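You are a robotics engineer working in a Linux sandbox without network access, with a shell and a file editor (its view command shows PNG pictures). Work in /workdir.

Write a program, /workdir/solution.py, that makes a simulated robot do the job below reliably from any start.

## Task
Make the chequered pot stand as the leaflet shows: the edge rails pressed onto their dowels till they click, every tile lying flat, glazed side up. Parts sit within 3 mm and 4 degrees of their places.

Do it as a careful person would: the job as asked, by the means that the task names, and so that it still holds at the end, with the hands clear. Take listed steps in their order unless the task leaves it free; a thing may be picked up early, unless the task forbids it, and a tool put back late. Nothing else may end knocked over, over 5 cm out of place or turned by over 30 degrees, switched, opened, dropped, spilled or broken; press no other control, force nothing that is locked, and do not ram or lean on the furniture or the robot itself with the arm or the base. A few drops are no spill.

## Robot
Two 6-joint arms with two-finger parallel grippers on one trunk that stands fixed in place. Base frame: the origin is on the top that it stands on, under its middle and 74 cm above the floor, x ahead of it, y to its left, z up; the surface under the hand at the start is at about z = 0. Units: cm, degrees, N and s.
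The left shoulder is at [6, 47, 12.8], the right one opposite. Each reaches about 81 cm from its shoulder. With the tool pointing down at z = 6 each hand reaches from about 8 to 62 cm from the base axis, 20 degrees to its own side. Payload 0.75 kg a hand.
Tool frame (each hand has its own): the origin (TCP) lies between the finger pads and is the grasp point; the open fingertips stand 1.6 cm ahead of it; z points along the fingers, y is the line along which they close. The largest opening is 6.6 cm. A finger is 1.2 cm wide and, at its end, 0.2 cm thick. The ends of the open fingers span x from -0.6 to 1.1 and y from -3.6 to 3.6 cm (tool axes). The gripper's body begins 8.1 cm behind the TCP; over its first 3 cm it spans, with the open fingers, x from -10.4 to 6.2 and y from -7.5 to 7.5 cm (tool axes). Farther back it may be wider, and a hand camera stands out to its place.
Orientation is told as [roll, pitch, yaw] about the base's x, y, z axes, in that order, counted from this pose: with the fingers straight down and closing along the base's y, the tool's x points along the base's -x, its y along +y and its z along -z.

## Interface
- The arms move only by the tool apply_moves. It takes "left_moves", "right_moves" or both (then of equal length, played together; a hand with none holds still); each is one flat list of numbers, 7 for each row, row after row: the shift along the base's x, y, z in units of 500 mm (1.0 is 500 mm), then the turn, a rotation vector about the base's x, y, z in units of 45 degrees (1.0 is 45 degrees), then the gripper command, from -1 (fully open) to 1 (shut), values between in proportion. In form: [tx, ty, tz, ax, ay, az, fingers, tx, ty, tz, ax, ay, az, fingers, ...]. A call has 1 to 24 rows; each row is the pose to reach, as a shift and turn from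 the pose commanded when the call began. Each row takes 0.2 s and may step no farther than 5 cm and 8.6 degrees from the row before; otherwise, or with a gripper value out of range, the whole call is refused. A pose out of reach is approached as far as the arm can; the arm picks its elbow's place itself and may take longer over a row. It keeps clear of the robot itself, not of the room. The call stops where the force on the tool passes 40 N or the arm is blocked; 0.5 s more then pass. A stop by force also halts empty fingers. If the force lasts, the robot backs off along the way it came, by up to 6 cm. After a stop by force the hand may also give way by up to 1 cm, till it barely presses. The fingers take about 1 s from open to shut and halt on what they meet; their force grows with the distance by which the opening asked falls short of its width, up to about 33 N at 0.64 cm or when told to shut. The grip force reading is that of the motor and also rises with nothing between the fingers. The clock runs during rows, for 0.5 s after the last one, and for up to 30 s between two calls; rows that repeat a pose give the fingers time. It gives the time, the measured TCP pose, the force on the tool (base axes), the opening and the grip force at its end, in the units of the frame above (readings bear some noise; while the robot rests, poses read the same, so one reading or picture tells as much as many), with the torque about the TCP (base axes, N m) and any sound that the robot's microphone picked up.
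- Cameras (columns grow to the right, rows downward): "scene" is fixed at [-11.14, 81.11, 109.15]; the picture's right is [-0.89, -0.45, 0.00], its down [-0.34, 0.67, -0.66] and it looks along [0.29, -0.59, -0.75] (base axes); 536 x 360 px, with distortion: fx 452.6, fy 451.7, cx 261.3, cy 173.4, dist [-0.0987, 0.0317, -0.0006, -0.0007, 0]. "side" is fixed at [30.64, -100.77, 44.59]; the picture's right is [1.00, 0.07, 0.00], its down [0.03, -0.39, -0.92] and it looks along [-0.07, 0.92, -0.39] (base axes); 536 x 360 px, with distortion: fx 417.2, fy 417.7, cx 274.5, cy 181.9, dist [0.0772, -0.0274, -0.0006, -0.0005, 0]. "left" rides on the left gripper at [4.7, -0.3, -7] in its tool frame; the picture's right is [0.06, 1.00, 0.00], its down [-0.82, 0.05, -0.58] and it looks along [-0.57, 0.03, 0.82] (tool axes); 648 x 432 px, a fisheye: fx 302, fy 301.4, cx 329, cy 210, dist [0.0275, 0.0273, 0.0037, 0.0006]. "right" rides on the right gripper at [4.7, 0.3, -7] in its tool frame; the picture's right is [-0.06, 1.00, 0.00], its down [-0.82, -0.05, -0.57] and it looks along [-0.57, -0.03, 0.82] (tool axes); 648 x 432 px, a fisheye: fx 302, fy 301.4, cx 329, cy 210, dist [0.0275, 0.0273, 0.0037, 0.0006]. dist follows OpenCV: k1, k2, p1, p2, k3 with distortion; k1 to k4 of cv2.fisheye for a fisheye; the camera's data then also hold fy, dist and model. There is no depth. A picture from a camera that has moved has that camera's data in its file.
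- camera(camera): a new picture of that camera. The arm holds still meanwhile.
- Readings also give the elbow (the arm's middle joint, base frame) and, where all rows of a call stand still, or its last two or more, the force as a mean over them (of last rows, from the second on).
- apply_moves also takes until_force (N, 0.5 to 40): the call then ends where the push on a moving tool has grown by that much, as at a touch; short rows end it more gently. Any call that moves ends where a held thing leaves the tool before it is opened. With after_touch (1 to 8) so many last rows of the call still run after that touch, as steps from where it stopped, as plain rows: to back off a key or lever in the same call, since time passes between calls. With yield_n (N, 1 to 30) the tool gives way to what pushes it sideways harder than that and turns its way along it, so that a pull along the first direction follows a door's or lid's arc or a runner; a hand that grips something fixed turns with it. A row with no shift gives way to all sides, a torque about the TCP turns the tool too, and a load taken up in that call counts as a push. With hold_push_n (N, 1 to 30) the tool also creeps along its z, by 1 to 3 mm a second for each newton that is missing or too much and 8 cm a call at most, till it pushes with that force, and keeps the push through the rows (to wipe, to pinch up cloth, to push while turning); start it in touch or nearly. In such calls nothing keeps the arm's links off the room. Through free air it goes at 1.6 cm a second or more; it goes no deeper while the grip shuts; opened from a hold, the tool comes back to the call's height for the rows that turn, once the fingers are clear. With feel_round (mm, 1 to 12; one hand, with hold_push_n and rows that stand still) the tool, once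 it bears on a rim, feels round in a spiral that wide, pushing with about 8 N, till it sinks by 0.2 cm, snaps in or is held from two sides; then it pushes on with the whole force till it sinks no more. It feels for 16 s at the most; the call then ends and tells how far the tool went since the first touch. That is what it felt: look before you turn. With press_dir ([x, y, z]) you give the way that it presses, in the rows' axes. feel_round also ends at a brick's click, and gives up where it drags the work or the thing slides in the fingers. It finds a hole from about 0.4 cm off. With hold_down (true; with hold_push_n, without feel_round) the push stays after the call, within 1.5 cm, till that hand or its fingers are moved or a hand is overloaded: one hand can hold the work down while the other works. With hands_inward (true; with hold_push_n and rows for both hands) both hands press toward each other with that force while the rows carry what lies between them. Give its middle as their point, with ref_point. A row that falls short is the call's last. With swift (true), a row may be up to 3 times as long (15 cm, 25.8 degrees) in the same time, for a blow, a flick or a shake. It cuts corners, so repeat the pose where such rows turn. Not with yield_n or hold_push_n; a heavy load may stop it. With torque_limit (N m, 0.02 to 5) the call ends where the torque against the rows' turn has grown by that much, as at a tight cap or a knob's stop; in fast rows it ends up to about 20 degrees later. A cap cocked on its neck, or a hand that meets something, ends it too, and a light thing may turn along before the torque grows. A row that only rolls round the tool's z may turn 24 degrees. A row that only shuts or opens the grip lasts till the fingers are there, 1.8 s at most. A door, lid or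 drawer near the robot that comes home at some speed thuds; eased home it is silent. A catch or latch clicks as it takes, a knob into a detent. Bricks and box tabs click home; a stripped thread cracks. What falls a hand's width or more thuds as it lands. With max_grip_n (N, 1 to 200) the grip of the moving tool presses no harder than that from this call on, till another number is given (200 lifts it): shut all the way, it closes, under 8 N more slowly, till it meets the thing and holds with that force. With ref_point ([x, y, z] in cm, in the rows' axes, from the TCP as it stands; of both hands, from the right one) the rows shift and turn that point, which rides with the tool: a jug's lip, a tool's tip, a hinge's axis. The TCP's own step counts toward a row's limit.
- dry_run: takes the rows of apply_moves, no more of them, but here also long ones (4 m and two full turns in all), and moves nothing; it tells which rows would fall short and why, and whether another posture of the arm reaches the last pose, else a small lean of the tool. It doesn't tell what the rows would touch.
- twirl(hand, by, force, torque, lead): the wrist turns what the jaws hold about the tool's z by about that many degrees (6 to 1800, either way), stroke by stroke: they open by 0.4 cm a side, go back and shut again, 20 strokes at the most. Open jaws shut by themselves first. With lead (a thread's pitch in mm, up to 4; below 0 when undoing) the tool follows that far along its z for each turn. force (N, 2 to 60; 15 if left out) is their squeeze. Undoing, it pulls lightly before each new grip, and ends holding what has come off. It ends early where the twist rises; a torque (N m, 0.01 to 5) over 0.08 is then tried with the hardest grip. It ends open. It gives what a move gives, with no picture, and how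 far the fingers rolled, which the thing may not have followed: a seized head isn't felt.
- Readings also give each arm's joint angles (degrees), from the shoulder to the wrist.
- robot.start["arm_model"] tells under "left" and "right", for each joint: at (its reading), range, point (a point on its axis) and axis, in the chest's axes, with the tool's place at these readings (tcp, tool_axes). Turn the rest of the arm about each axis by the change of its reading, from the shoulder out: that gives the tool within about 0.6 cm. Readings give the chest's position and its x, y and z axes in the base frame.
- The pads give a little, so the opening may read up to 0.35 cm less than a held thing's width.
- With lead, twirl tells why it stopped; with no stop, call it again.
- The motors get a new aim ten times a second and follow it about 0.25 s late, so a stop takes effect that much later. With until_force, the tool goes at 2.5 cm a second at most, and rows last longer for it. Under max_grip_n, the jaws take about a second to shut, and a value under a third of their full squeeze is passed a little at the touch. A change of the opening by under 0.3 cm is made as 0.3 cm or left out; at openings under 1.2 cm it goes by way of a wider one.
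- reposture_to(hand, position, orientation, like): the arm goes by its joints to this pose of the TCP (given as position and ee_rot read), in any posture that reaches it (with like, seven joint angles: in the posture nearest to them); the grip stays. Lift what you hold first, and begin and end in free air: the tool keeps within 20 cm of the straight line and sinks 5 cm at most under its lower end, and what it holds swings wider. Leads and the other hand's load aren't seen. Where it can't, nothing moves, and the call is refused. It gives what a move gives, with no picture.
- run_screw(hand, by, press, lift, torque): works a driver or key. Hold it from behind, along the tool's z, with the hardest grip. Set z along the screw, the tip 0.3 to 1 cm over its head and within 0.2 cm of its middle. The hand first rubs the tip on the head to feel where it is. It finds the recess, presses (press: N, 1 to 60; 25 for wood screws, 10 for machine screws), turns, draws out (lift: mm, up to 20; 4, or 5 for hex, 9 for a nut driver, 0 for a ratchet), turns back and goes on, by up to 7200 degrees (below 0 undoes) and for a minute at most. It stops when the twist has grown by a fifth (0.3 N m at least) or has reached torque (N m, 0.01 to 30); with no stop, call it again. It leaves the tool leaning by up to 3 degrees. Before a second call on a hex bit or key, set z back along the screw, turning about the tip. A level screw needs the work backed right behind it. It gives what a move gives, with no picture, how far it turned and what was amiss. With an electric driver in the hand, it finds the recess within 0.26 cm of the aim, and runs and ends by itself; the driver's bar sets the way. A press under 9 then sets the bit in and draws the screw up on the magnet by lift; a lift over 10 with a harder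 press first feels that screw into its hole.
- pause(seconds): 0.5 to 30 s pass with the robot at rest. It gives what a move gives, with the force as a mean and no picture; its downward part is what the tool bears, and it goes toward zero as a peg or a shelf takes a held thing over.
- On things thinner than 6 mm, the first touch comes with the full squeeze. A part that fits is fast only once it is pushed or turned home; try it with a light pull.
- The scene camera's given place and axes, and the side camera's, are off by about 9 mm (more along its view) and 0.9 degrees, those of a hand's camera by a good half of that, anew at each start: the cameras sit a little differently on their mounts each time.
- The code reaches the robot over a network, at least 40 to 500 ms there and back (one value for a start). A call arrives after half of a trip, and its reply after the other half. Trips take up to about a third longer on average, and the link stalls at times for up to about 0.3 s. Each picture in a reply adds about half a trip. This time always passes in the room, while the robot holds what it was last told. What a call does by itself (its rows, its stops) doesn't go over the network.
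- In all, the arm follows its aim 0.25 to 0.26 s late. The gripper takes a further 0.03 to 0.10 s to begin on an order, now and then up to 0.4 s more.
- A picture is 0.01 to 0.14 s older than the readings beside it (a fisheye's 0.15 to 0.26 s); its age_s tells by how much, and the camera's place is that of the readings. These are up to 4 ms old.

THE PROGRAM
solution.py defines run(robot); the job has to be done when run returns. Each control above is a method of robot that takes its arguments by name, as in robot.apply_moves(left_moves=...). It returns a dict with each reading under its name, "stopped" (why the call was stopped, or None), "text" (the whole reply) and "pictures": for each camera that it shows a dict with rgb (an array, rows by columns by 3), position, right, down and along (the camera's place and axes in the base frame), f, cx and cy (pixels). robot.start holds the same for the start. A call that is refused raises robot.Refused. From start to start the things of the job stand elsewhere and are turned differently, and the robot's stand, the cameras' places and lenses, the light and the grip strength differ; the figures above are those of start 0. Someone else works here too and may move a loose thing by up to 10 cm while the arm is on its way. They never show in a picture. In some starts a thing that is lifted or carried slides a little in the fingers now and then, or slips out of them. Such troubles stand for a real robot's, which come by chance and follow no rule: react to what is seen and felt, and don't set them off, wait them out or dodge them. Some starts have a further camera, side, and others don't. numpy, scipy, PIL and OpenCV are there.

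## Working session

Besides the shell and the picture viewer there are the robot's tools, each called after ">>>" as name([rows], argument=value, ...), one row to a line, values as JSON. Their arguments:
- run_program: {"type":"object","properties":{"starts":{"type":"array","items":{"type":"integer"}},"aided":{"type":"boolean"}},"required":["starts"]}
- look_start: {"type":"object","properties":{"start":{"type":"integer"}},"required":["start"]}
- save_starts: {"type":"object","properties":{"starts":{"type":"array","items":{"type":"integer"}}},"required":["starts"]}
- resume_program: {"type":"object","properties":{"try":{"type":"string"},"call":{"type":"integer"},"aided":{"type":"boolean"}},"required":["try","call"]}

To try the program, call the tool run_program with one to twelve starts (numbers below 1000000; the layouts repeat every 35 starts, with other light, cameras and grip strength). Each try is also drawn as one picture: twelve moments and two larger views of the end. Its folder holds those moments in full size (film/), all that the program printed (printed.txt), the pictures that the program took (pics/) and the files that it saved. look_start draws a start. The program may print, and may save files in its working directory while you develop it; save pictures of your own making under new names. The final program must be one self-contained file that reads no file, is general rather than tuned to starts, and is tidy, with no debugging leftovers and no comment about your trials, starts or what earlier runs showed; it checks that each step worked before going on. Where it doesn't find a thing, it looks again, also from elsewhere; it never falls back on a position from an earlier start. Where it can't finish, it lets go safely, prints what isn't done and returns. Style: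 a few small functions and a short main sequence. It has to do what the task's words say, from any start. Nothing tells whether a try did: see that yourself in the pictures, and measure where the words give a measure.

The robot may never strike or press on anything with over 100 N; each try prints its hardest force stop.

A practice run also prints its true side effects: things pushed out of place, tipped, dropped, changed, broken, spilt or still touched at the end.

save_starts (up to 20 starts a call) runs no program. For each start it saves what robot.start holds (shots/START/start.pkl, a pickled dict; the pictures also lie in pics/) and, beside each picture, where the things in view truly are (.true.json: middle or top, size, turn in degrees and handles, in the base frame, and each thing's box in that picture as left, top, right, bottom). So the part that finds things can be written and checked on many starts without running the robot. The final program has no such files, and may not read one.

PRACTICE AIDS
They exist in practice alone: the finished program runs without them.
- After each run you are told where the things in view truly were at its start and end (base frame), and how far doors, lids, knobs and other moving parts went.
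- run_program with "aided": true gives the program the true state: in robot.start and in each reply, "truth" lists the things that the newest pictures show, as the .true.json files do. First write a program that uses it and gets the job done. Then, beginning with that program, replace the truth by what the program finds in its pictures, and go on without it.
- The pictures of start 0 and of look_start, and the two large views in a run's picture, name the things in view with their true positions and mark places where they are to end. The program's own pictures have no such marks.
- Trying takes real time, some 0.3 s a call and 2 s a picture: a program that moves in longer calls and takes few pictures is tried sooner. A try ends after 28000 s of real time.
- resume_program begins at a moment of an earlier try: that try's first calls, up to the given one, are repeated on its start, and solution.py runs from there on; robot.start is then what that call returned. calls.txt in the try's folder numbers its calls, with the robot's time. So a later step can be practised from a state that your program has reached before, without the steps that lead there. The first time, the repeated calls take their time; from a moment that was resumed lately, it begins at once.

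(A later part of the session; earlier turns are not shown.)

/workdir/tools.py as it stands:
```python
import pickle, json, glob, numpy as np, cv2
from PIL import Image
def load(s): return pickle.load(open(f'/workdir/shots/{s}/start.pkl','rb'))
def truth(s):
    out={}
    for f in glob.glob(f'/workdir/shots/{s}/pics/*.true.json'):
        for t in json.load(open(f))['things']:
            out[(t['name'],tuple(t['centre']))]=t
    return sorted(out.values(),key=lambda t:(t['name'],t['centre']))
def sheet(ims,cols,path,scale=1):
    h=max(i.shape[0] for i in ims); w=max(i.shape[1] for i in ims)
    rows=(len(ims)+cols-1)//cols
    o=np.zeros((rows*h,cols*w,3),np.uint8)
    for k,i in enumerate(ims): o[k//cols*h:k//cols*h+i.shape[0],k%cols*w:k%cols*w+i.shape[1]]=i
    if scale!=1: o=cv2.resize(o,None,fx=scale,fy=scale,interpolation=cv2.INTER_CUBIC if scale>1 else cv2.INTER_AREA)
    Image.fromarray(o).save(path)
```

View /workdir/v/lay1.png

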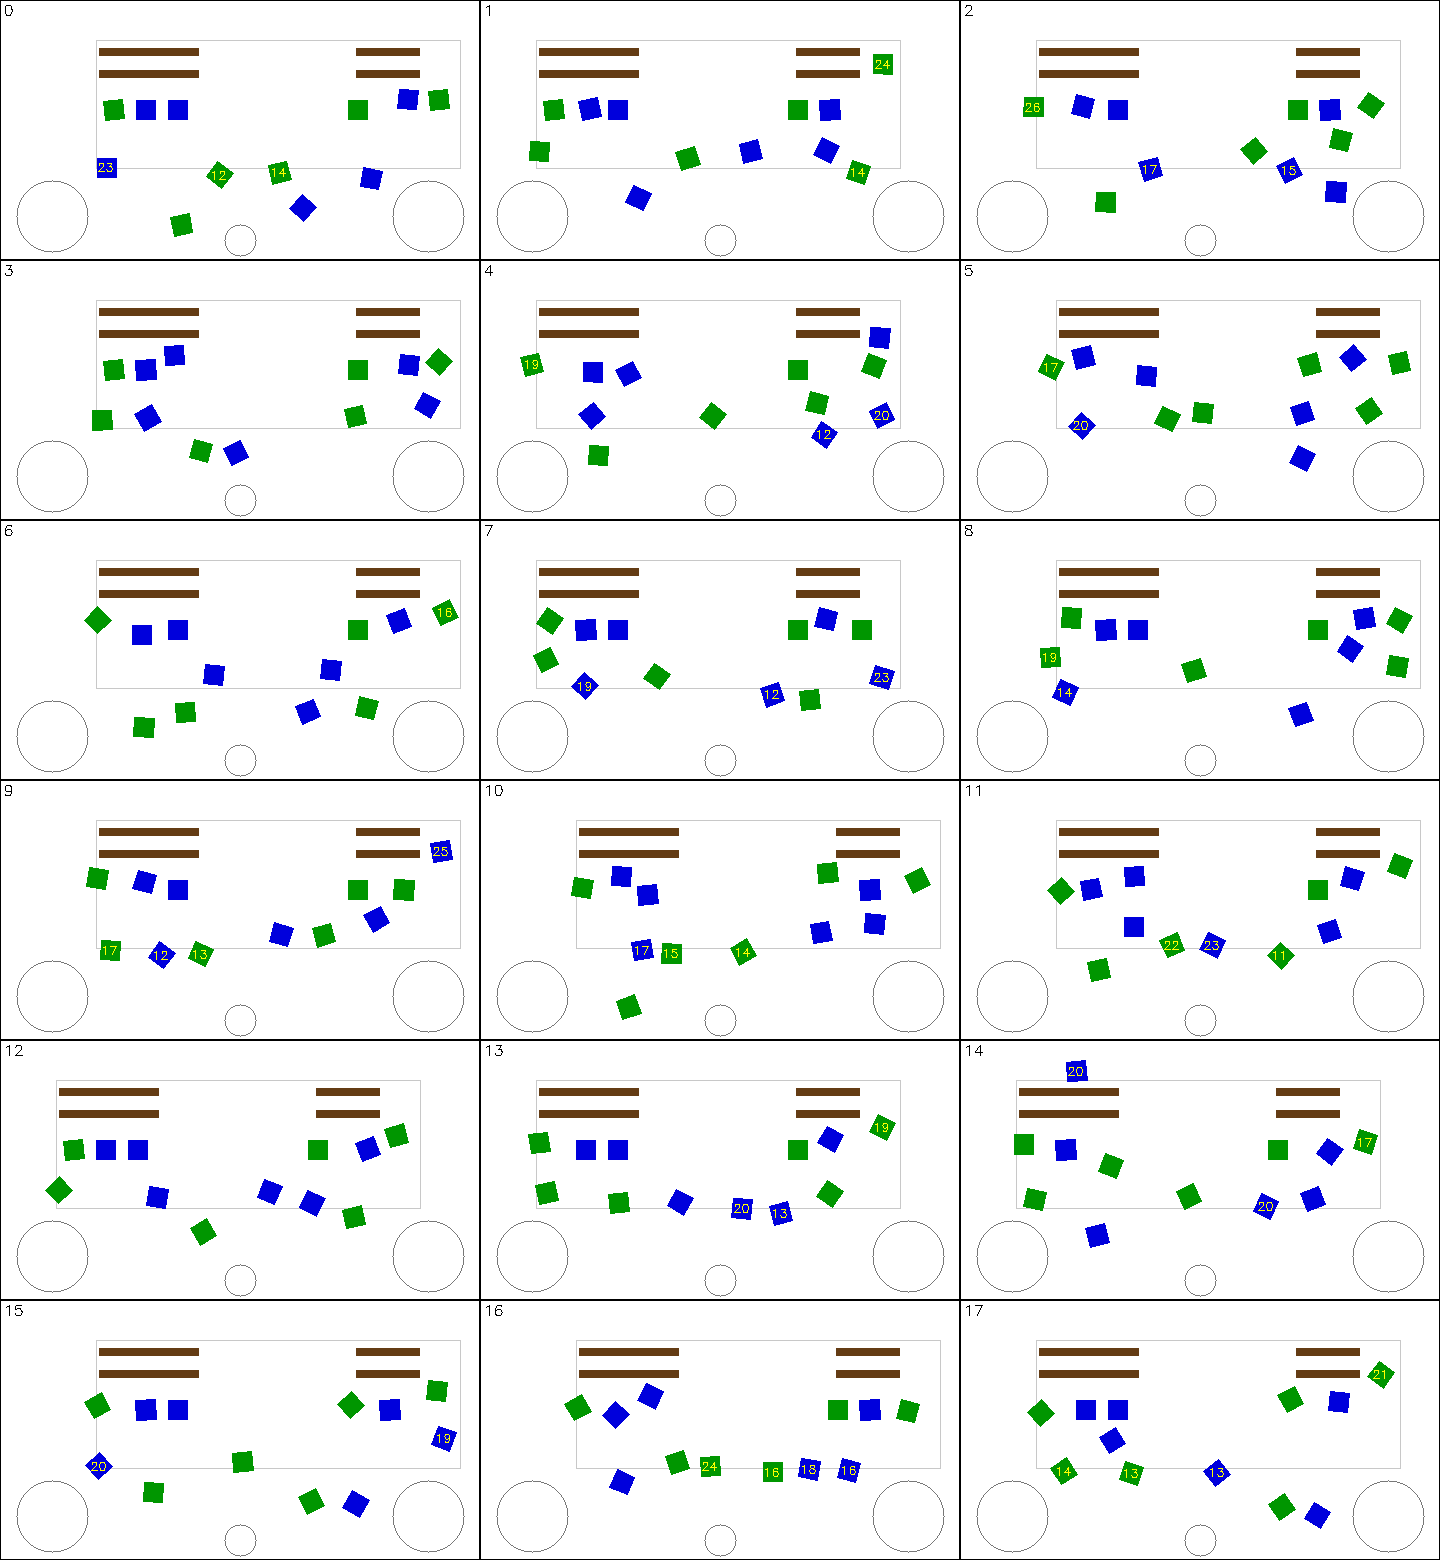

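View /workdir/v/lay2.png

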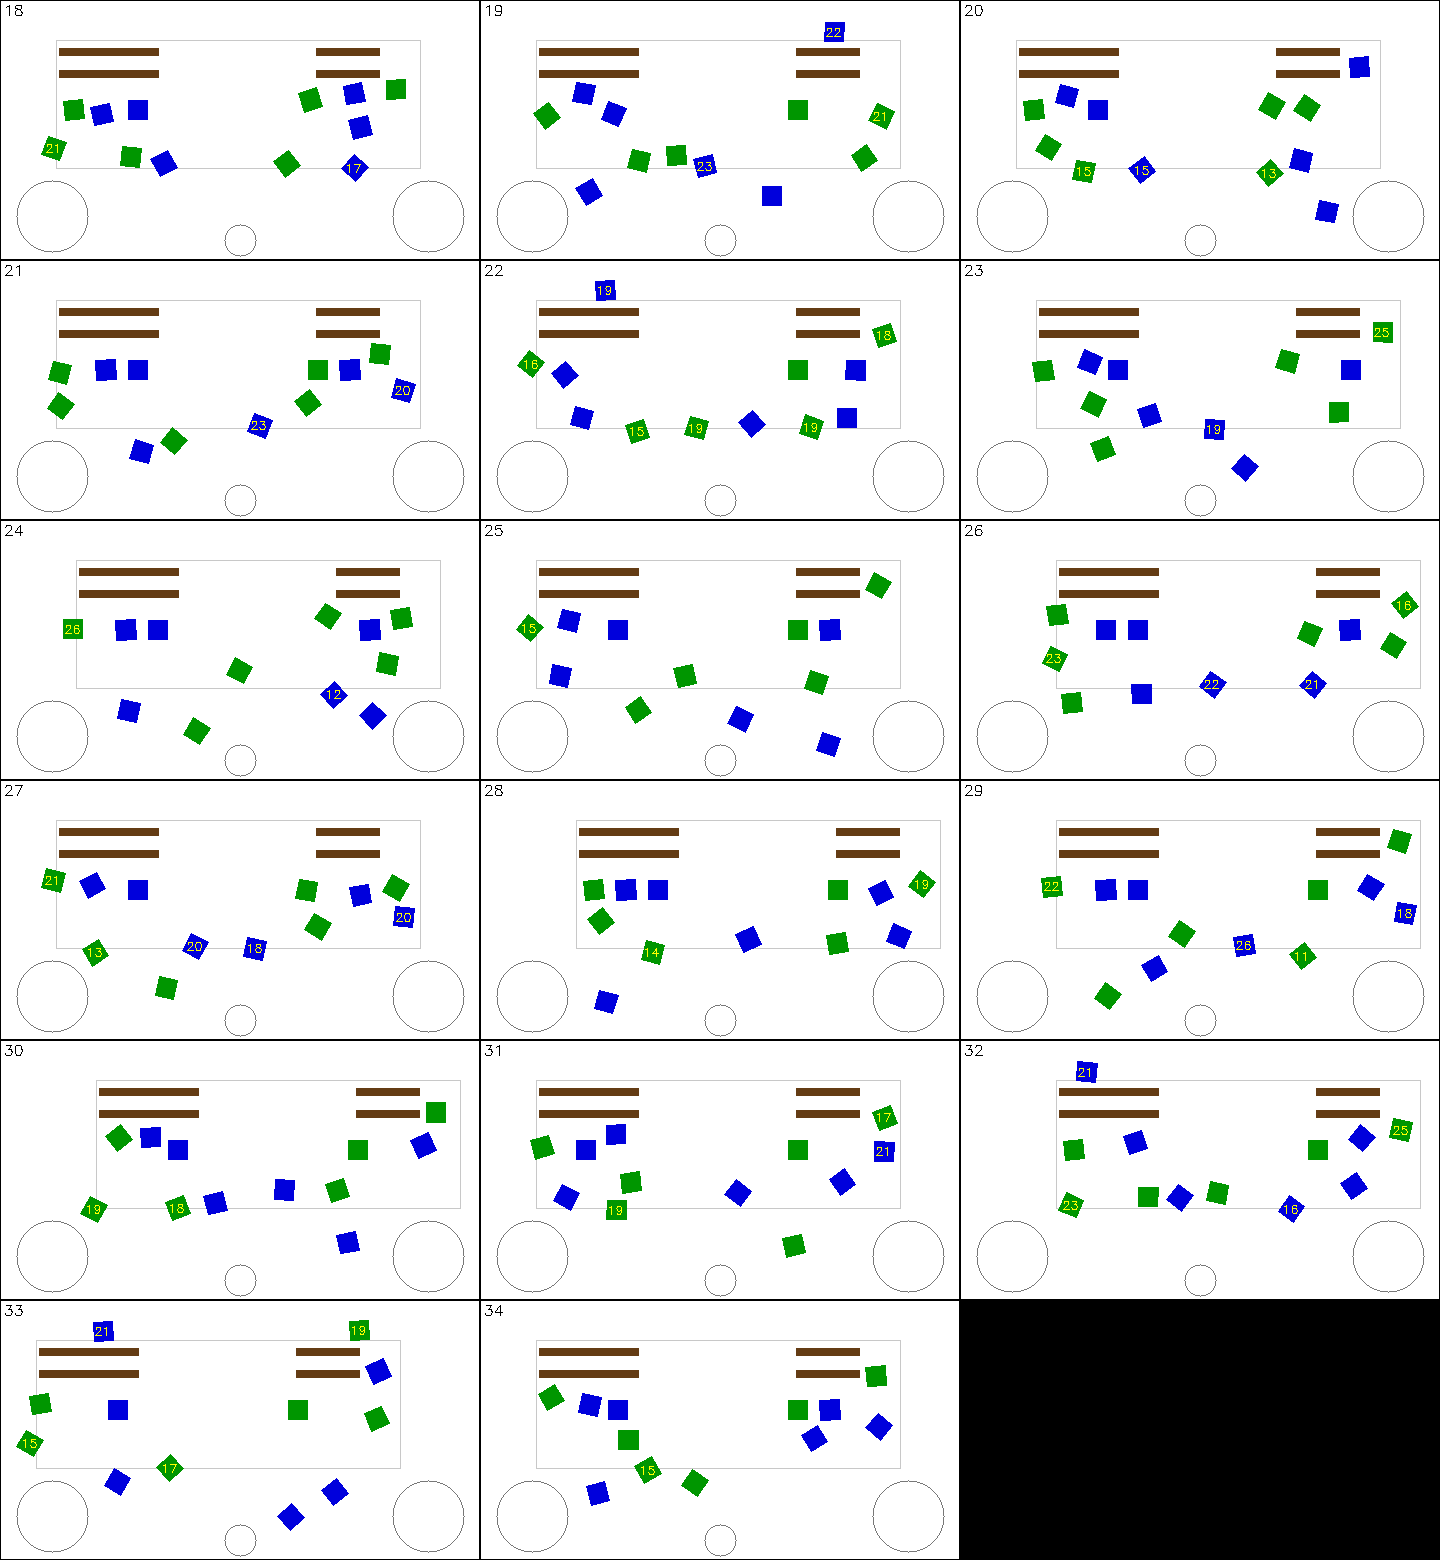

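```bash
cd /workdir; mkdir -p exp; cat > exp/base.py <<'E'
import numpy as np, pickle, os, time
from scipy.spatial.transform import Rotation as Rot
R0=np.diag([-1.,1,-1])
def rmat(e): return Rot.from_euler('xyz',e,degrees=True).as_matrix()@R0
def euler(R): return Rot.from_matrix(R@R0).as_euler('xyz',degrees=True)
LOG=[]
class Arm:
    def __init__(s,robot,name):
        s.r=robot; s.n=name; s.last=robot.start; s.g=-1
        s.cp=np.array(s.last[name+'_position'],float); s.cR=rmat(s.last[name+'_ee_rot'])
    @property
    def p(s): return np.array(s.last[s.n+'_position'],float)
    @property
    def R(s): return rmat(s.last[s.n+'_ee_rot'])
    def go(s,p=None,R=None,g=None,step=3.0,hold=0,**kw):
        p=s.cp if p is None else np.array(p,float); R=s.cR if R is None else R
        if g is not None: s.g=g
        d=p-s.cp; w=Rot.from_matrix(R@s.cR.T).as_rotvec(degrees=True)
        n=max(1,int(np.ceil(max(np.linalg.norm(d)/step,np.linalg.norm(w)/7))))
        done=0
        while done<n:
            m=min(24-hold,n-done)
            rows=[]
            for i in list(range(1,m+1))+[m]*hold: rows+=list(d*i/n/50)+list(w*i/n/45)+[s.g]
            s.last=s.r.apply_moves(**{s.n+'_moves':[float(x) for x in rows]},**kw)
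            done+=m
            if s.last['stopped']: break
        s.cp=p; s.cR=R
        L=s.last
        print(s.n,'t',L['time'],'cmd',np.round(p,2),np.round(euler(R),1),'err',np.round(s.p-p,2),np.round(Rot.from_matrix(s.R@R.T).as_rotvec(degrees=True),2),'F',L[s.n+'_force'],'op',L[s.n+'_opening'],L[s.n+'_gripper_force'],'q',L[s.n+'_joint angles'],L['stopped'],list(L.get('pictures',{})))
        return s.last
    def pic(s,tag='',cam=None):
        r=s.r.camera(camera=cam or s.n); s.last=r
        LOG.append((tag,s.n,r)); return r
def dump():
    pickle.dump(LOG,open('log.pkl','wb'))
E
cat > exp/e1.py <<'E'
def run(robot):
    print(os.getcwd(), os.listdir('.'))
    L=Arm(robot,'left'); Rr=Arm(robot,'right')
    r=L.go([30,35,25],rmat([0,0,0]))
    print(r['text']); print(r.keys())
    a=Rr
    a.go([30,-12,20],rmat([0,0,0])); r=a.pic('high'); print(r['text'])
    a.go([33,-10,12]); a.pic('mid')
    a.go([30,-15,5.5]); a.pic('low')
    a.go(g=1,hold=3); a.pic('closed')
    a.go(g=0.45,hold=3); a.pic('1.8')
    a.go(g=-0.45,hold=3); a.pic('4.8')
    a.go(g=-1,hold=3)
    a.go([35,-16,8],rmat([0,0,90])); a.pic('y90')
    a.go([41.5,-33,6],rmat([0,0,90])); a.pic('rail')
    a.go([41.5,-33,6],rmat([0,0,0])); a.pic('rail')
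    a.go([33,-29.5,6],rmat([0,0,0])); a.pic('tile')
    a.go([33,-14,15],rmat([0,0,0]))
    a.go([36,-14,9],rmat([0,-35,0])); a.pic('leaflet')
    a.go([33,-14,15],rmat([0,0,0]))
    a.go([30,-8,20],rmat([0,30,0])); a.pic('top')
    a.go([30,-25,15],rmat([0,0,0]))
    for k in range(6): a.go(a.cp+[0.1,0,0])
    for k in range(8): a.go(a.cp+[-0.1,0,0])
    for k in range(6): a.go(a.cp+[0,0.1,0])
    for k in range(8): a.go(a.cp+[0,-0.1,0])
    for k in range(6): a.go(a.cp+[0,0,0.1])
    for k in range(8): a.go(a.cp+[0,0,-0.1])
    a.pic('side',cam='side')
    dump()
E
cat exp/base.py exp/e1.py > solution.py
```

```text
(no output)
```

>>> run_program(starts=[0], aided=true)

```text
start 0: the program ran to its end; ended at 65 s after 72 calls; force stops 0; side effects: none; picture: runs/004_start0/film.png
truly, at the start (base frame, cm): blue tile middle [18.1, 33.3, 1.5], turned 0.0 degrees; green tile middle [32.5, 31.5, 1.8], turned -86.0 degrees; blue tile middle [15.3, -32.8, 0.6], turned -100.0 degrees; green tile middle [16.8, -9.9, 1.3], turned 13.0 degrees; blue tile middle [32.5, 23.5, 1.8], turned -88.0 degrees; green tile middle [35.0, -49.8, 1.8], turned 96.0 degrees; blue tile middle [35.1, -42.0, 1.8], turned 86.0 degrees; green tile middle [16.2, 5.1, 1.2], turned 52.0 degrees; blue tile middle [32.5, 15.5, 1.8], turned -91.0 degrees; green tile middle [32.5, -29.5, 1.8], turned -92.0 degrees; blue tile middle [8.0, -15.7, 0.6], turned 136.0 degrees; green tile middle [3.7, 14.6, 0.6], turned 101.0 degrees; long edge rail middle [41.5, 22.8, 1.8], turned -90.0 degrees; long edge rail middle [47.0, 22.8, 1.8], turned -90.0 degrees; short edge rail middle [41.5, -37.0, 1.8], turned 0.0 degrees; short edge rail middle [47.0, -37.0, 1.8], turned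 0.0 degrees
truly, at the end (base frame, cm): blue tile middle [18.1, 33.3, 1.5], turned 0.0 degrees; green tile middle [32.5, 31.5, 1.8], turned -86.0 degrees; blue tile middle [15.3, -32.8, 0.6], turned -100.0 degrees; green tile middle [16.8, -9.9, 1.3], turned 13.0 degrees; blue tile middle [32.5, 23.5, 1.8], turned -88.0 degrees; green tile middle [35.0, -49.8, 1.8], turned 96.0 degrees; blue tile middle [35.1, -42.0, 1.8], turned 86.0 degrees; green tile middle [16.2, 5.1, 1.2], turned 52.0 degrees; blue tile middle [32.5, 15.5, 1.8], turned -91.0 degrees; green tile middle [32.5, -29.5, 1.8], turned -92.0 degrees; blue tile middle [8.0, -15.7, 0.6], turned 136.0 degrees; green tile middle [3.7, 14.6, 0.6], turned 101.0 degrees; long edge rail middle [41.5, 22.8, 1.8], turned -90.0 degrees; long edge rail middle [47.0, 22.8, 1.8], turned -90.0 degrees; short edge rail middle [41.5, -37.0, 1.8], turned 0.0 degrees; short edge rail middle [47.0, -37.0, 1.8], turned 0.0 degrees
6.2, 5.0, 0.7] op 6.59 0.0 q [42.6, -4.2, 0.0, 110.7, 0.1, 74.4, 42.7] None []
right t 54.9 cmd [ 29.8 -25.2  15.1] [0. 0. 0.] err [-0.12 -0.02 -0.44] [-0.5  0.7 -0.2] F [4.4, 5.0, -1.7] op 6.59 0.1 q [42.6, -4.2, 0.0, 110.8, 0.1, 74.4, 42.7] None []
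right t 55.7 cmd [ 29.8 -25.2  15.2] [0. 0. 0.] err [-0.17 -0.07 -0.49] [-0.6  0.8 -0.2] F [4.0, 3.9, -2.3] op 6.59 0.1 q [42.6, -4.3, 0.0, 110.8, 0.1, 74.6, 42.7] None []
right t 56.4 cmd [ 29.8 -25.2  15.3] [0. 0. 0.] err [-0.17 -0.07 -0.58] [-0.6  0.8 -0.2] F [4.6, 5.1, -2.5] op 6.59 0.1 q [42.5, -4.4, 0.0, 110.8, 0.1, 74.6, 42.7] None []
right t 57.2 cmd [ 29.8 -25.2  15.4] [0. 0. 0.] err [-0.27 -0.14 -0.67] [-0.8   1.   -0.19] F [1.3, 1.1, -3.6] op 6.59 0.1 q [42.5, -4.4, 0.0, 110.8, 0.1, 74.9, 42.7] None []
right t 57.9 cmd [ 29.8 -25.2  15.5] [0. 0. 0.] err [-0.31 -0.19 -0.72] [-0.9   1.1  -0.19] F [0.3, 1.4, -4.2] op 6.59 0.0 q [42.5, -4.4, 0.0, 110.7, 0.1, 75.1, 42.7] None []
right t 58.6 cmd [ 29.8 -25.2  15.6] [0. 0. 0.] err [-0.29 -0.18 -0.75] [-0.9   1.   -0.19] F [0.7, 0.3, -4.1] op 6.59 0.0 q [42.5, -4.4, 0.0, 110.6, 0.1, 75.2, 42.7] None []
right t 59.4 cmd [ 29.8 -25.2  15.5] [0. 0. 0.] err [-0.27 -0.18 -0.62] [-0.8   1.   -0.19] F [-0.5, 1.4, -4.4] op 6.59 0.0 q [42.5, -4.5, 0.0, 110.6, 0.1, 75.2, 42.7] None []
right t 60.2 cmd [ 29.8 -25.2  15.4] [0. 0. 0.] err [-0.26 -0.17 -0.5 ] [-0.8   1.   -0.29] F [2.7, 1.9, -1.2] op 6.59 0.1 q [42.5, -4.5, 0.0, 110.6, 0.1, 75.2, 42.7] None []
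right t 60.9 cmd [ 29.8 -25.2  15.3] [0. 0. 0.] err [-0.23 -0.13 -0.41] [-0.7   0.9  -0.29] F [4.7, 4.0, 0.2] op 6.59 0.0 q [42.5, -4.5, 0.0, 110.6, 0.1, 75.0, 42.7] None []
right t 61.7 cmd [ 29.8 -25.2  15.2] [0. 0. 0.] err [-0.19 -0.09 -0.31] [-0.6  0.7 -0.3] F [2.3, 3.2, 0.9] op 6.59 0.1 q [42.5, -4.5, 0.0, 110.6, 0.1, 74.9, 42.7] None []
right t 62.4 cmd [ 29.8 -25.2  15.1] [0. 0. 0.] err [-0.17 -0.1  -0.26] [-0.5  0.7 -0.2] F [5.0, 5.4, 2.1] op 6.59 0.0 q [42.5, -4.5, 0.0, 110.7, 0.1, 74.6, 42.6] None []
right t 63.2 cmd [ 29.8 -25.2  15. ] [0. 0. 0.] err [-0.15 -0.09 -0.17] [-0.4  0.6 -0.2] F [4.5, 4.8, 1.2] op 6.59 0.2 q [42.5, -4.5, 0.0, 110.7, 0.1, 74.5, 42.6] None []
right t 63.9 cmd [ 29.8 -25.2  14.9] [0. 0. 0.] err [-0.11 -0.1  -0.15] [-0.4  0.5 -0.2] F [4.7, 4.5, 2.3] op 6.59 0.1 q [42.4, -4.5, 0.0, 110.9, 0.1, 74.3, 42.6] None []
right t 64.7 cmd [ 29.8 -25.2  14.8] [0. 0. 0.] err [-0.09 -0.08 -0.06] [-0.3  0.4 -0.2] F [3.8, 4.7, 2.1] op 6.59 0.2 q [42.4, -4.6, 0.0, 110.9, 0.1, 74.2, 42.6] None []
```

```bash
cd /workdir; ls -R runs/004_start0 | head -80; head -c 9000 runs/004_start0/printed.txt; head -5 runs/004_start0/calls.txt | cut -c1-300
```

```text
runs/004_start0:
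calls.txt
film
film.png
log.pkl
pics
printed.txt
solution.py

runs/004_start0/film:
00_0s.png
01_6s.png
02_11s.png
03_18s.png
04_23s.png
05_30s.png
06_41s.png
07_46s.png
08_51s.png
09_56s.png
10_62s.png
11_65s.png

runs/004_start0/pics:
000_left.json
000_left.png
000_right.json
000_right.png
000_scene.json
000_scene.png
000_side.json
000_side.png
003_right.json
003_right.png
006_right.json
006_right.png
008_right.json
008_right.png
010_right.json
010_right.png
013_right.json
013_right.png
015_right.json
015_right.png
019_right.json
019_right.png
021_right.json
021_right.png
024_right.json
024_right.png
026_right.json
026_right.png
029_right.json
029_right.png
033_right.json
033_right.png
083_side.json
083_side.png
/workdir/runs/004_start0 ['.link', 'solution.py', 'printed.txt', 'pics']
left t 2.5 cmd [30. 35. 25.] [0. 0. 0.] err [ 0.33 -0.26  0.46] [-0.6  0.3 -0.1] F [6.5, -2.9, 2.5] op 6.59 0.1 q [26.3, -16.2, 0.0, 102.1, 0.7, 94.2, 26.2] None []
time: 2.5
left_position: [30.33, 34.74, 25.46]
left_ee_rot: [-0.6, 0.3, -0.1]
left_force: [6.5, -2.9, 2.5]
left_torque: [-0.08, -0.23, 0.0]
left_opening: 6.59
left_gripper_force: 0.1
left_joint angles: [26.3, -16.2, 0.0, 102.1, 0.7, 94.2, 26.2]
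left_elbow: [3.6, 48.19, 43.31]
right_position: [27.08, -22.87, 31.06]
right_ee_rot: [-0.4, 0.3, 0.1]
right_force: [1.2, 1.0, 2.1]
right_torque: [-0.22, 0.09, 0.0]
right_opening: 6.59
right_gripper_force: 0.0
right_joint angles: [48.9, -5.1, 0.0, 80.0, 0.0, 105.7, 48.8]
right_elbow: [8.11, -44.51, 43.22]
left joints allow a turn about the tool's z of: [200.0, -150.0]
chest position: [-0.02, 0.0, 12.81]
chest axes: [[1.0, 0.0, 0.0], [0.0, 1.0, 0.0], [0.0, 0.0, 1.0]]
dict_keys(['stopped', 'text', 'time', 'left_position', 'left_ee_rot', 'left_force', 'left_torque', 'left_opening', 'left_gripper_force', 'left_joint angles', 'left_elbow', 'right_position', 'right_ee_rot', 'right_force', 'right_torque', 'right_opening', 'right_gripper_force', 'right_joint angles', 'right_elbow', "left joints allow a turn about the tool's z of", 'chest position', 'chest axes', 'truth', 'pictures'])
right t 4.3 cmd [ 30. -12.  20.] [0. 0. 0.] err [-0.32 -0.38  0.09] [-0.3  0.1  0. ] F [-5.2, -8.1, -2.3] op 6.59 0.2 q [55.6, 12.0, 0.0, 79.6, 0.0, 88.7, 55.6] None []
taken
right t 5.5 cmd [ 33. -10.  12.] [0. 0. 0.] err [-0.31 -0.09  0.44] [ 0.3 -0.3  0. ] F [0.5, 1.1, 3.7] op 6.59 0.1 q [54.2, 20.5, 0.0, 81.8, 0.0, 77.3, 54.2] None []
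right t 6.8 cmd [ 30.  -15.    5.5] [0. 0. 0.] err [-0.27 -0.13 -0.56] [-0.7  0.5 -0.1] F [5.4, 8.5, 0.8] op 6.59 0.1 q [53.4, 16.2, 0.0, 103.9, 0.0, 60.8, 53.4] None []
right t 9.0 cmd [ 30.  -15.    5.5] [0. 0. 0.] err [-0.34 -0.28 -0.63] [-0.6  0.3  0.1] F [5.0, 4.9, -1.5] op 0.0 23.8 q [53.3, 15.9, 0.0, 104.5, -0.1, 60.3, 53.3] None []
right t 11.1 cmd [ 30.  -15.    5.5] [0. 0. 0.] err [-0.32 -0.33 -0.61] [-0.7  0.3  0.1] F [-0.7, -1.3, -0.5] op 1.81 0.2 q [53.3, 15.9, 0.0, 104.5, -0.2, 60.4, 53.3] None []
right t 12.9 cmd [ 30.  -15.    5.5] [0. 0. 0.] err [-0.31 -0.41 -0.59] [-0.9  0.3  0.2] F [-1.8, -1.5, 1.0] op 4.8 0.2 q [53.3, 15.8, 0.0, 104.5, -0.3, 60.6, 53.2] None []
right t 14.7 cmd [ 30.  -15.    5.5] [0. 0. 0.] err [-0.34 -0.42 -0.56] [-1.   0.3  0.3] F [-1.5, -3.3, 0.1] op 6.59 0.0 q [53.4, 15.8, 0.0, 104.4, -0.4, 60.8, 53.3] None []
right t 17.9 cmd [ 35. -16.   8.] [ 0.  0. 90.] err [-0.46 -0.3   0.02] [ 0.01  1.2  -0.6 ] F [-6.1, -6.5, -1.1] op 6.59 0.1 q [46.7, 17.3, 0.0, 95.7, 0.9, 67.9, -43.2] None []
right t 19.9 cmd [ 41.5 -33.    6. ] [ 0.  0. 90.] err [-0.4  -0.06 -0.74] [ 0.   2.6 -0.2] F [7.5, 3.5, -0.4] op 6.59 0.1 q [21.2, 13.6, 0.0, 107.2, 1.0, 61.6, -69.2] None []
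right t 23.2 cmd [ 41.5 -33.    6. ] [0. 0. 0.] err [-0.38 -0.21 -0.76] [-0.1  1.3  0.1] F [3.2, 1.5, -4.1] op 6.59 0.0 q [21.2, 12.9, 0.0, 108.2, 0.5, 60.2, 20.8] None []
right t 24.6 cmd [ 33.  -29.5   6. ] [0. 0. 0.] err [-0.12 -0.38 -0.41] [-0.2  1.1  0. ] F [6.1, 3.8, -1.0] op 6.59 0.1 q [32.2, 2.9, 0.0, 121.4, 0.5, 56.8, 31.9] None []
right t 26.4 cmd [ 33. -14.  15.] [0. 0. 0.] err [-0.19 -0.46 -0.05] [0.3 0.1 0.1] F [-4.9, -6.4, -2.7] op 6.59 0.0 q [50.4, 13.2, 0.0, 87.8, 0.3, 78.9, 50.2] None []
right t 28.0 cmd [ 36. -14.   9.] [  0. -35.   0.] err [-0.16 -0.32 -0.21] [-0.25  0.5  -0.17] F [2.1, 3.6, 1.8] op 6.59 0.1 q [60.5, 12.0, 0.0, 109.5, -41.5, 48.3, 86.0] None []
right t 29.6 cmd [ 33. -14.  15.] [0. 0. 0.] err [-0.25 -0.26  0.02] [ 0.1 -0.4  0. ] F [-4.9, -6.7, -1.6] op 6.59 0.1 q [50.9, 13.3, 0.0, 87.5, -0.3, 78.9, 50.9] None []
right t 31.3 cmd [30. -8. 20.] [ 0. 30.  0.] err [-0.14 -0.18 -0.17] [-0.09 -0.5  -0.25] F [-9.0, -9.2, -5.4] op 6.59 0.1 q [49.0, 33.5, 0.0, 51.3, 24.0, 113.6, 55.4] None []
right t 33.1 cmd [ 30. -25.  15.] [0. 0. 0.] err [-0.21  0.19 -0.39] [-0.6   1.1  -0.29] F [5.0, 5.6, 1.6] op 6.59 0.1 q [42.8, -3.4, 0.0, 109.9, 0.3, 74.7, 42.9] None []
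right t 33.9 cmd [ 30.1 -25.   15. ] [0. 0. 0.] err [-0.25 -0.02 -0.46] [-0.6  0.9 -0.2] F [4.4, 4.2, 0.3] op 6.59 0.2 q [42.6, -3.6, 0.0, 110.2, 0.2, 74.4, 42.7] None []
right t 34.6 cmd [ 30.2 -25.   15. ] [0. 0. 0.] err [-0.34 -0.04 -0.46] [-0.6  0.9 -0.2] F [3.2, 3.3, -0.6] op 6.59 0.0 q [42.5, -3.6, 0.0, 110.2, 0.2, 74.4, 42.7] None []
right t 35.4 cmd [ 30.3 -25.   15. ] [0. 0. 0.] err [-0.4  -0.1  -0.44] [-0.6  0.9 -0.3] F [0.5, 1.5, -0.5] op 6.59 0.0 q [42.4, -3.6, 0.0, 110.2, 0.2, 74.4, 42.5] None []
right t 36.1 cmd [ 30.4 -25.   15. ] [0. 0. 0.] err [-0.38 -0.14 -0.4 ] [-0.5  0.8 -0.3] F [-2.4, -0.9, -4.0] op 6.59 0.1 q [42.2, -3.6, 0.0, 110.2, 0.2, 74.4, 42.4] None []
right t 36.9 cmd [ 30.5 -25.   15. ] [0. 0. 0.] err [-0.4 -0.2 -0.4] [-0.5  0.8 -0.3] F [-3.3, -1.2, -2.6] op 6.59 0.1 q [42.0, -3.6, 0.0, 110.1, 0.2, 74.4, 42.2] None []
right t 37.6 cmd [ 30.6 -25.   15. ] [0. 0. 0.] err [-0.42 -0.24 -0.33] [-0.4  0.7 -0.3] F [-2.1, -1.3, -3.0] op 6.59 0.1 q [41.9, -3.6, 0.0, 110.0, 0.2, 74.4, 42.1] None []
right t 38.4 cmd [ 30.5 -25.   15. ] [0. 0. 0.] err [-0.23 -0.2  -0.25] [-0.3  0.6 -0.3] F [-0.5, -1.2, -2.2] op 6.59 0.0 q [41.8, -3.6, 0.0, 109.9, 0.2, 74.4, 42.0] None []
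right t 39.1 cmd [ 30.4 -25.   15. ] [0. 0. 0.] err [-0.13 -0.19 -0.24] [-0.3  0.6 -0.3] F [2.5, 1.4, -0.6] op 6.59 0.0 q [41.9, -3.6, 0.0, 109.9, 0.2, 74.4, 42.0] None []
right t 39.9 cmd [ 30.3 -25.   15. ] [0. 0. 0.] err [-0.06 -0.16 -0.24] [-0.3  0.6 -0.3] F [6.0, 3.4, 0.8] op 6.59 0.0 q [41.9, -3.6, 0.0, 109.9, 0.2, 74.4, 42.1] None []
right t 40.6 cmd [ 30.2 -25.   15. ] [0. 0. 0.] err [-0.   -0.15 -0.24] [-0.3  0.6 -0.3] F [5.2, 3.9, -0.2] op 6.59 0.0 q [42.0, -3.6, 0.0, 109.9, 0.2, 74.4, 42.2] None []
right t 41.4 cmd [ 30.1 -25.   15. ] [0. 0. 0.] err [ 0.01 -0.12 -0.29] [-0.4  0.6 -0.2] F [5.8, 3.9, 0.7] op 6.59 0.1 q [42.1, -3.7, 0.0, 110.0, 0.2, 74.4, 42.3] None []
right t 42.1 cmd [ 30. -25.  15.] [0. 0. 0.] err [ 0.04 -0.07 -0.32] [-0.4  0.7 -0.2] F [6.9, 5.5, 1.2] op 6.59 0.0 q [42.3, -3.7, 0.0, 110.1, 0.2, 74.4, 42.4] None []
right t 42.9 cmd [ 29.9 -25.   15. ] [0. 0. 0.] err [ 0.   -0.09 -0.41] [-0.6  0.8 -0.2] F [6.5, 5.8, 0.4] op 6.59 0.0 q [42.4, -3.7, 0.0, 110.3, 0.2, 74.4, 42.6] None []
right t 43.6 cmd [ 29.8 -25.   15. ] [0. 0. 0.] err [-0.03 -0.1  -0.44] [-0.6  0.8 -0.2] F [5.7, 4.3, 1.7] op 6.59 0.0 q [42.6, -3.9, 0.0, 110.5, 0.2, 74.4, 42.7] None []
right t 44.4 cmd [ 29.8 -24.9  15. ] [0. 0. 0.] err [-0.04 -0.2  -0.44] [-0.6  0.8 -0.2] F [6.7, 5.1, 0.9] op 6.59 0.2 q [42.6, -3.9, 0.0, 110.6, 0.2, 74.4, 42.7] None []
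right t 45.1 cmd [ 29.8 -24.8  15. ] [0. 0. 0.] err [-0.16 -0.23 -0.43] [-0.6  0.8 -0.2] F [4.0, 3.1, 0.4] op 6.59 0.0 q [42.8, -3.9, 0.0, 110.6, 0.2, 74.4, 42.9] None []
right t 45.9 cmd [ 29.8 -24.7  15. ] [0. 0. 0.] err [-0.2  -0.27 -0.45] [-0.6  0.8 -0.2] F [2.1, 0.7, -1.0] op 6.59 0.1 q [43.0, -3.9, 0.0, 110.6, 0.1, 74.4, 43.1] None []
right t 46.6 cmd [ 29.8 -24.6  15. ] [0. 0. 0.] err [-0.23 -0.33 -0.43] [-0.6  0.8 -0.2] F [-0.5, 0.2, -2.2] op 6.59 0.1 q [43.1, -3.9, 0.0, 110.6, 0.1, 74.4, 43.2] None []
right t 47.4 cmd [ 29.8 -24.5  15. ] [0. 0. 0.] err [-0.27 -0.39 -0.4 ] [-0.6  0.8 -0.2] F [-1.3, -1.3, -1.5] op 6.59 0.0 q [43.2, -3.9, 0.0, 110.5, 0.1, 74.4, 43.3] None []
right t 48.1 cmd [ 29.8 -24.4  15. ] [0. 0. 0.] err [-0.24 -0.4  -0.34] [-0.5  0.6 -0.2] F [-2.0, -2.7, -2.2] op 6.59 0.1 q [43.2, -3.9, 0.0, 110.4, 0.1, 74.4, 43.3] None []
right t 48.9 cmd [ 29.8 -24.5  15. ] [0. 0. 0.] err [-0.26 -0.26 -0.31] [-0.4  0.6 -0.2] F [-2.0, -2.0, -4.2] op 6.59 0.0 q [43.3, -3.9, 0.0, 110.3, 0.1, 74.4, 43.4] None []
right t 49.6 cmd [ 29.8 -24.6  15. ] [0. 0. 0.] err [-0.25 -0.15 -0.3 ] [-0.4  0.6 -0.2] F [0.3, 1.4, -1.3] op 6.59 0.0 q [43.3, -3.9, 0.0, 110.3, 0.1, 74.4, 43.4] None []
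right t 50.4 cmd [ 29.8 -24.7  15. ] [0. 0. 0.] err [-0.21 -0.09 -0.29] [-0.4  0.6 -0.2] F [1.5, 1.8, -0.5] op 6.59 0.2 q [43.2, -4.0, 0.0, 110.3, 0.1, 74.4, 43.4] None []
right t 51.1 cmd [ 29.8 -24.8  15. ] [0. 0. 0.] err [-0.19 -0.01 -0.29] [-0.4  0.6 -0.2] F [2.8, 3.9, 0.2] op 6.59 0.0 q [43.2, -4.0, 0.0, 110.3, 0.1, 74.4, 43.3] None []
right t 51.9 cmd [ 29.8 -24.9  15. ] [0. 0. 0.] err [-0.11  0.   -0.29] [-0.4  0.6 -0.2] F [3.5, 3.7, 0.3] op 6.59 0.0 q [42.9, -4.0, 0.0, 110.3, 0.1, 74.4, 43.1] None []
right t 52.6 cmd [ 29.8 -25.   15. ] [0. 0. 0.] err [-0.09 -0.02 -0.32] [-0.5  0.6 -0.2] F [5.0, 6.2, 1.2] op 6.59 0.1 q [42.8, -4.0, 0.0, 110.4, 0.1, 74.4, 42.9] None []
right t 53.4 cmd [ 29.8 -25.1  15. ] [0. 0. 0.] err [-0.1   0.06 -0.32] [-0.5  0.6 -0.2] F [4.9, 4.9, 1.5] op 6.59 0.1 q [42.8, -4.0, 0.0, 110.5, 0.1, 74.4, 42.9] None []
right t 54.1 cmd [ 29.8 -25.2  15. ] [0. 0. 0.] err [-0.11  0.   -0.36] [-0.5  0.7 -0.2] F [6.2, 5.0, 0.7] op 6.59 0.0 q [42.6, -4.2, 0.0, 110.7, 0.1, 74.4, 42.7] None []
right t 54.9 cmd [ 29.8 -25.2  15.1] [0. 0. 0.] err [1 2.5 s apply_moves
2 4.3 s apply_moves
3 4.3 s camera
4 5.5 s apply_moves
5 5.6 s camera
```

```bash
cd /workdir; cat >> tools.py <<'E'
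def pic(path): return np.array(Image.open(path).convert('RGB'))
E
python3 -c "
from tools import *
fs=sorted(glob.glob('runs/004_start0/pics/0[0-3]*_right.png'))[1:]
sheet([pic(f) for f in fs],3,'v/a.png')
"
```

```text
(no output)
```

View /workdir/v/a.png

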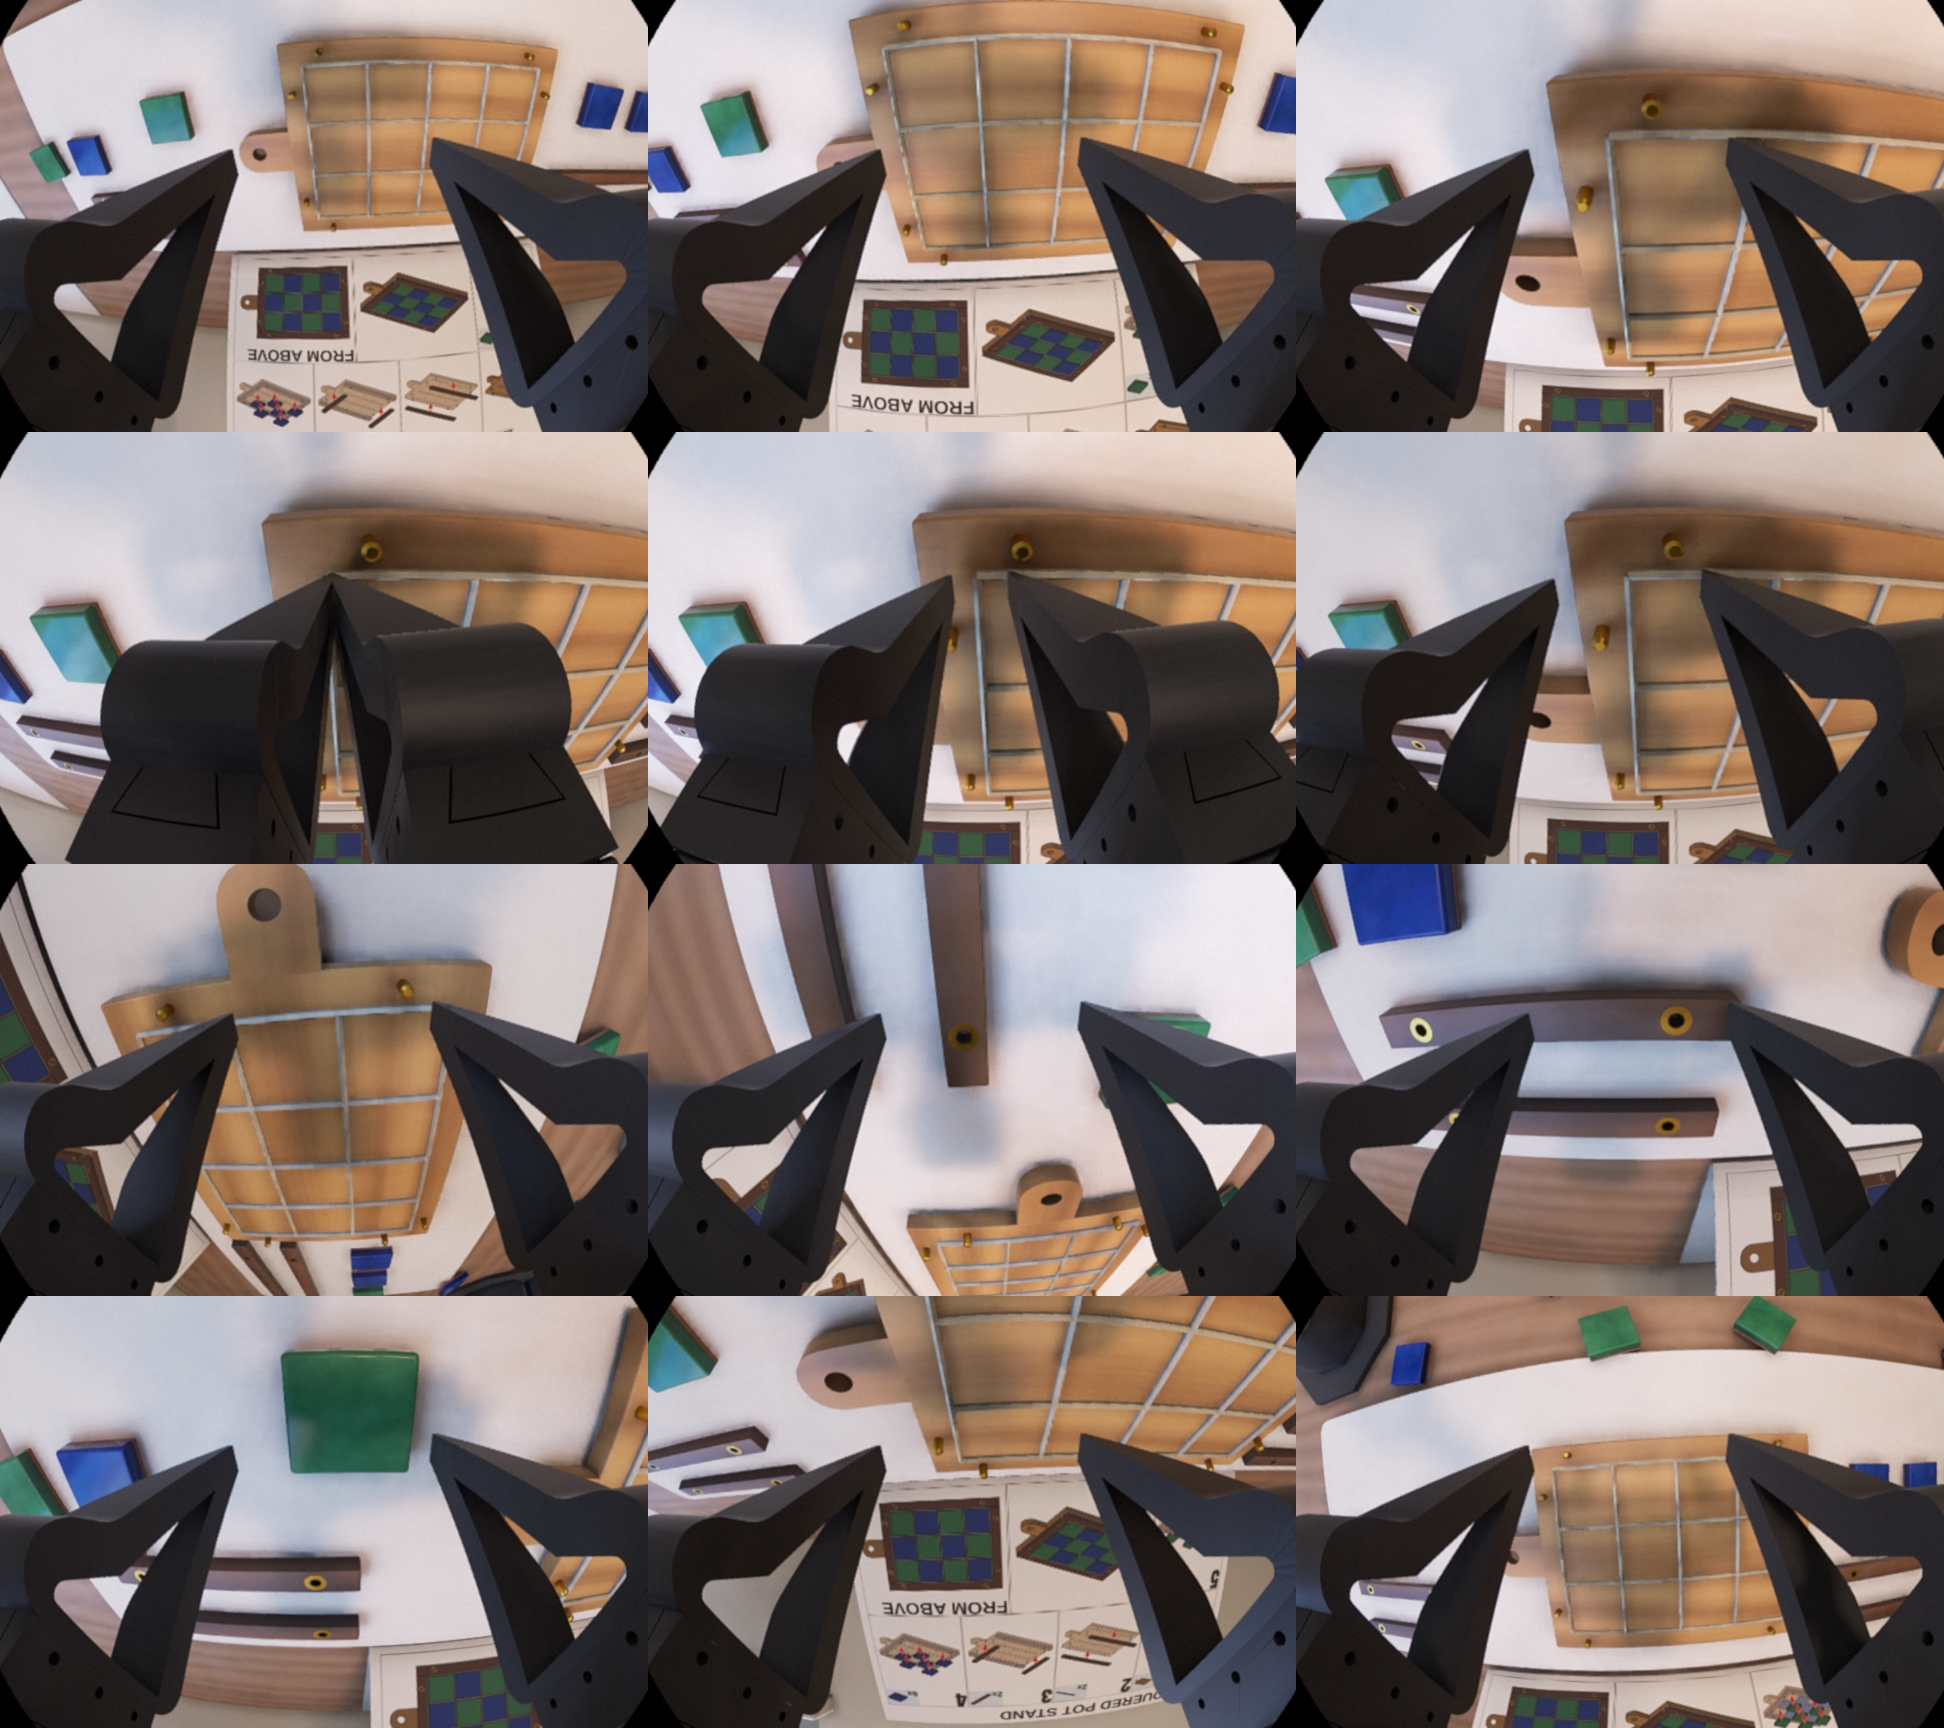

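```bash
cd /workdir; cat >> tools.py <<'E'
def zoom(im,x0,y0,w,h,k): return cv2.resize(np.ascontiguousarray(im[y0:y0+h,x0:x0+w]),None,fx=k,fy=k,interpolation=cv2.INTER_CUBIC)
def gam(im,g=0.6): return (255*(im/255.)**g).astype(np.uint8)
E
python3 -c "
from tools import *
d='runs/004_start0/pics/'
sheet([zoom(pic(d+'008_right.png'),230,60,220,200,4),zoom(pic(d+'019_right.png'),220,60,220,200,4),zoom(gam(pic(d+'024_right.png')),280,100,220,200,4),zoom(np.rot90(pic(d+'029_right.png'),2),130,10,293,266,3)],2,'v/a.png')
"
```

```text
(no output)
```

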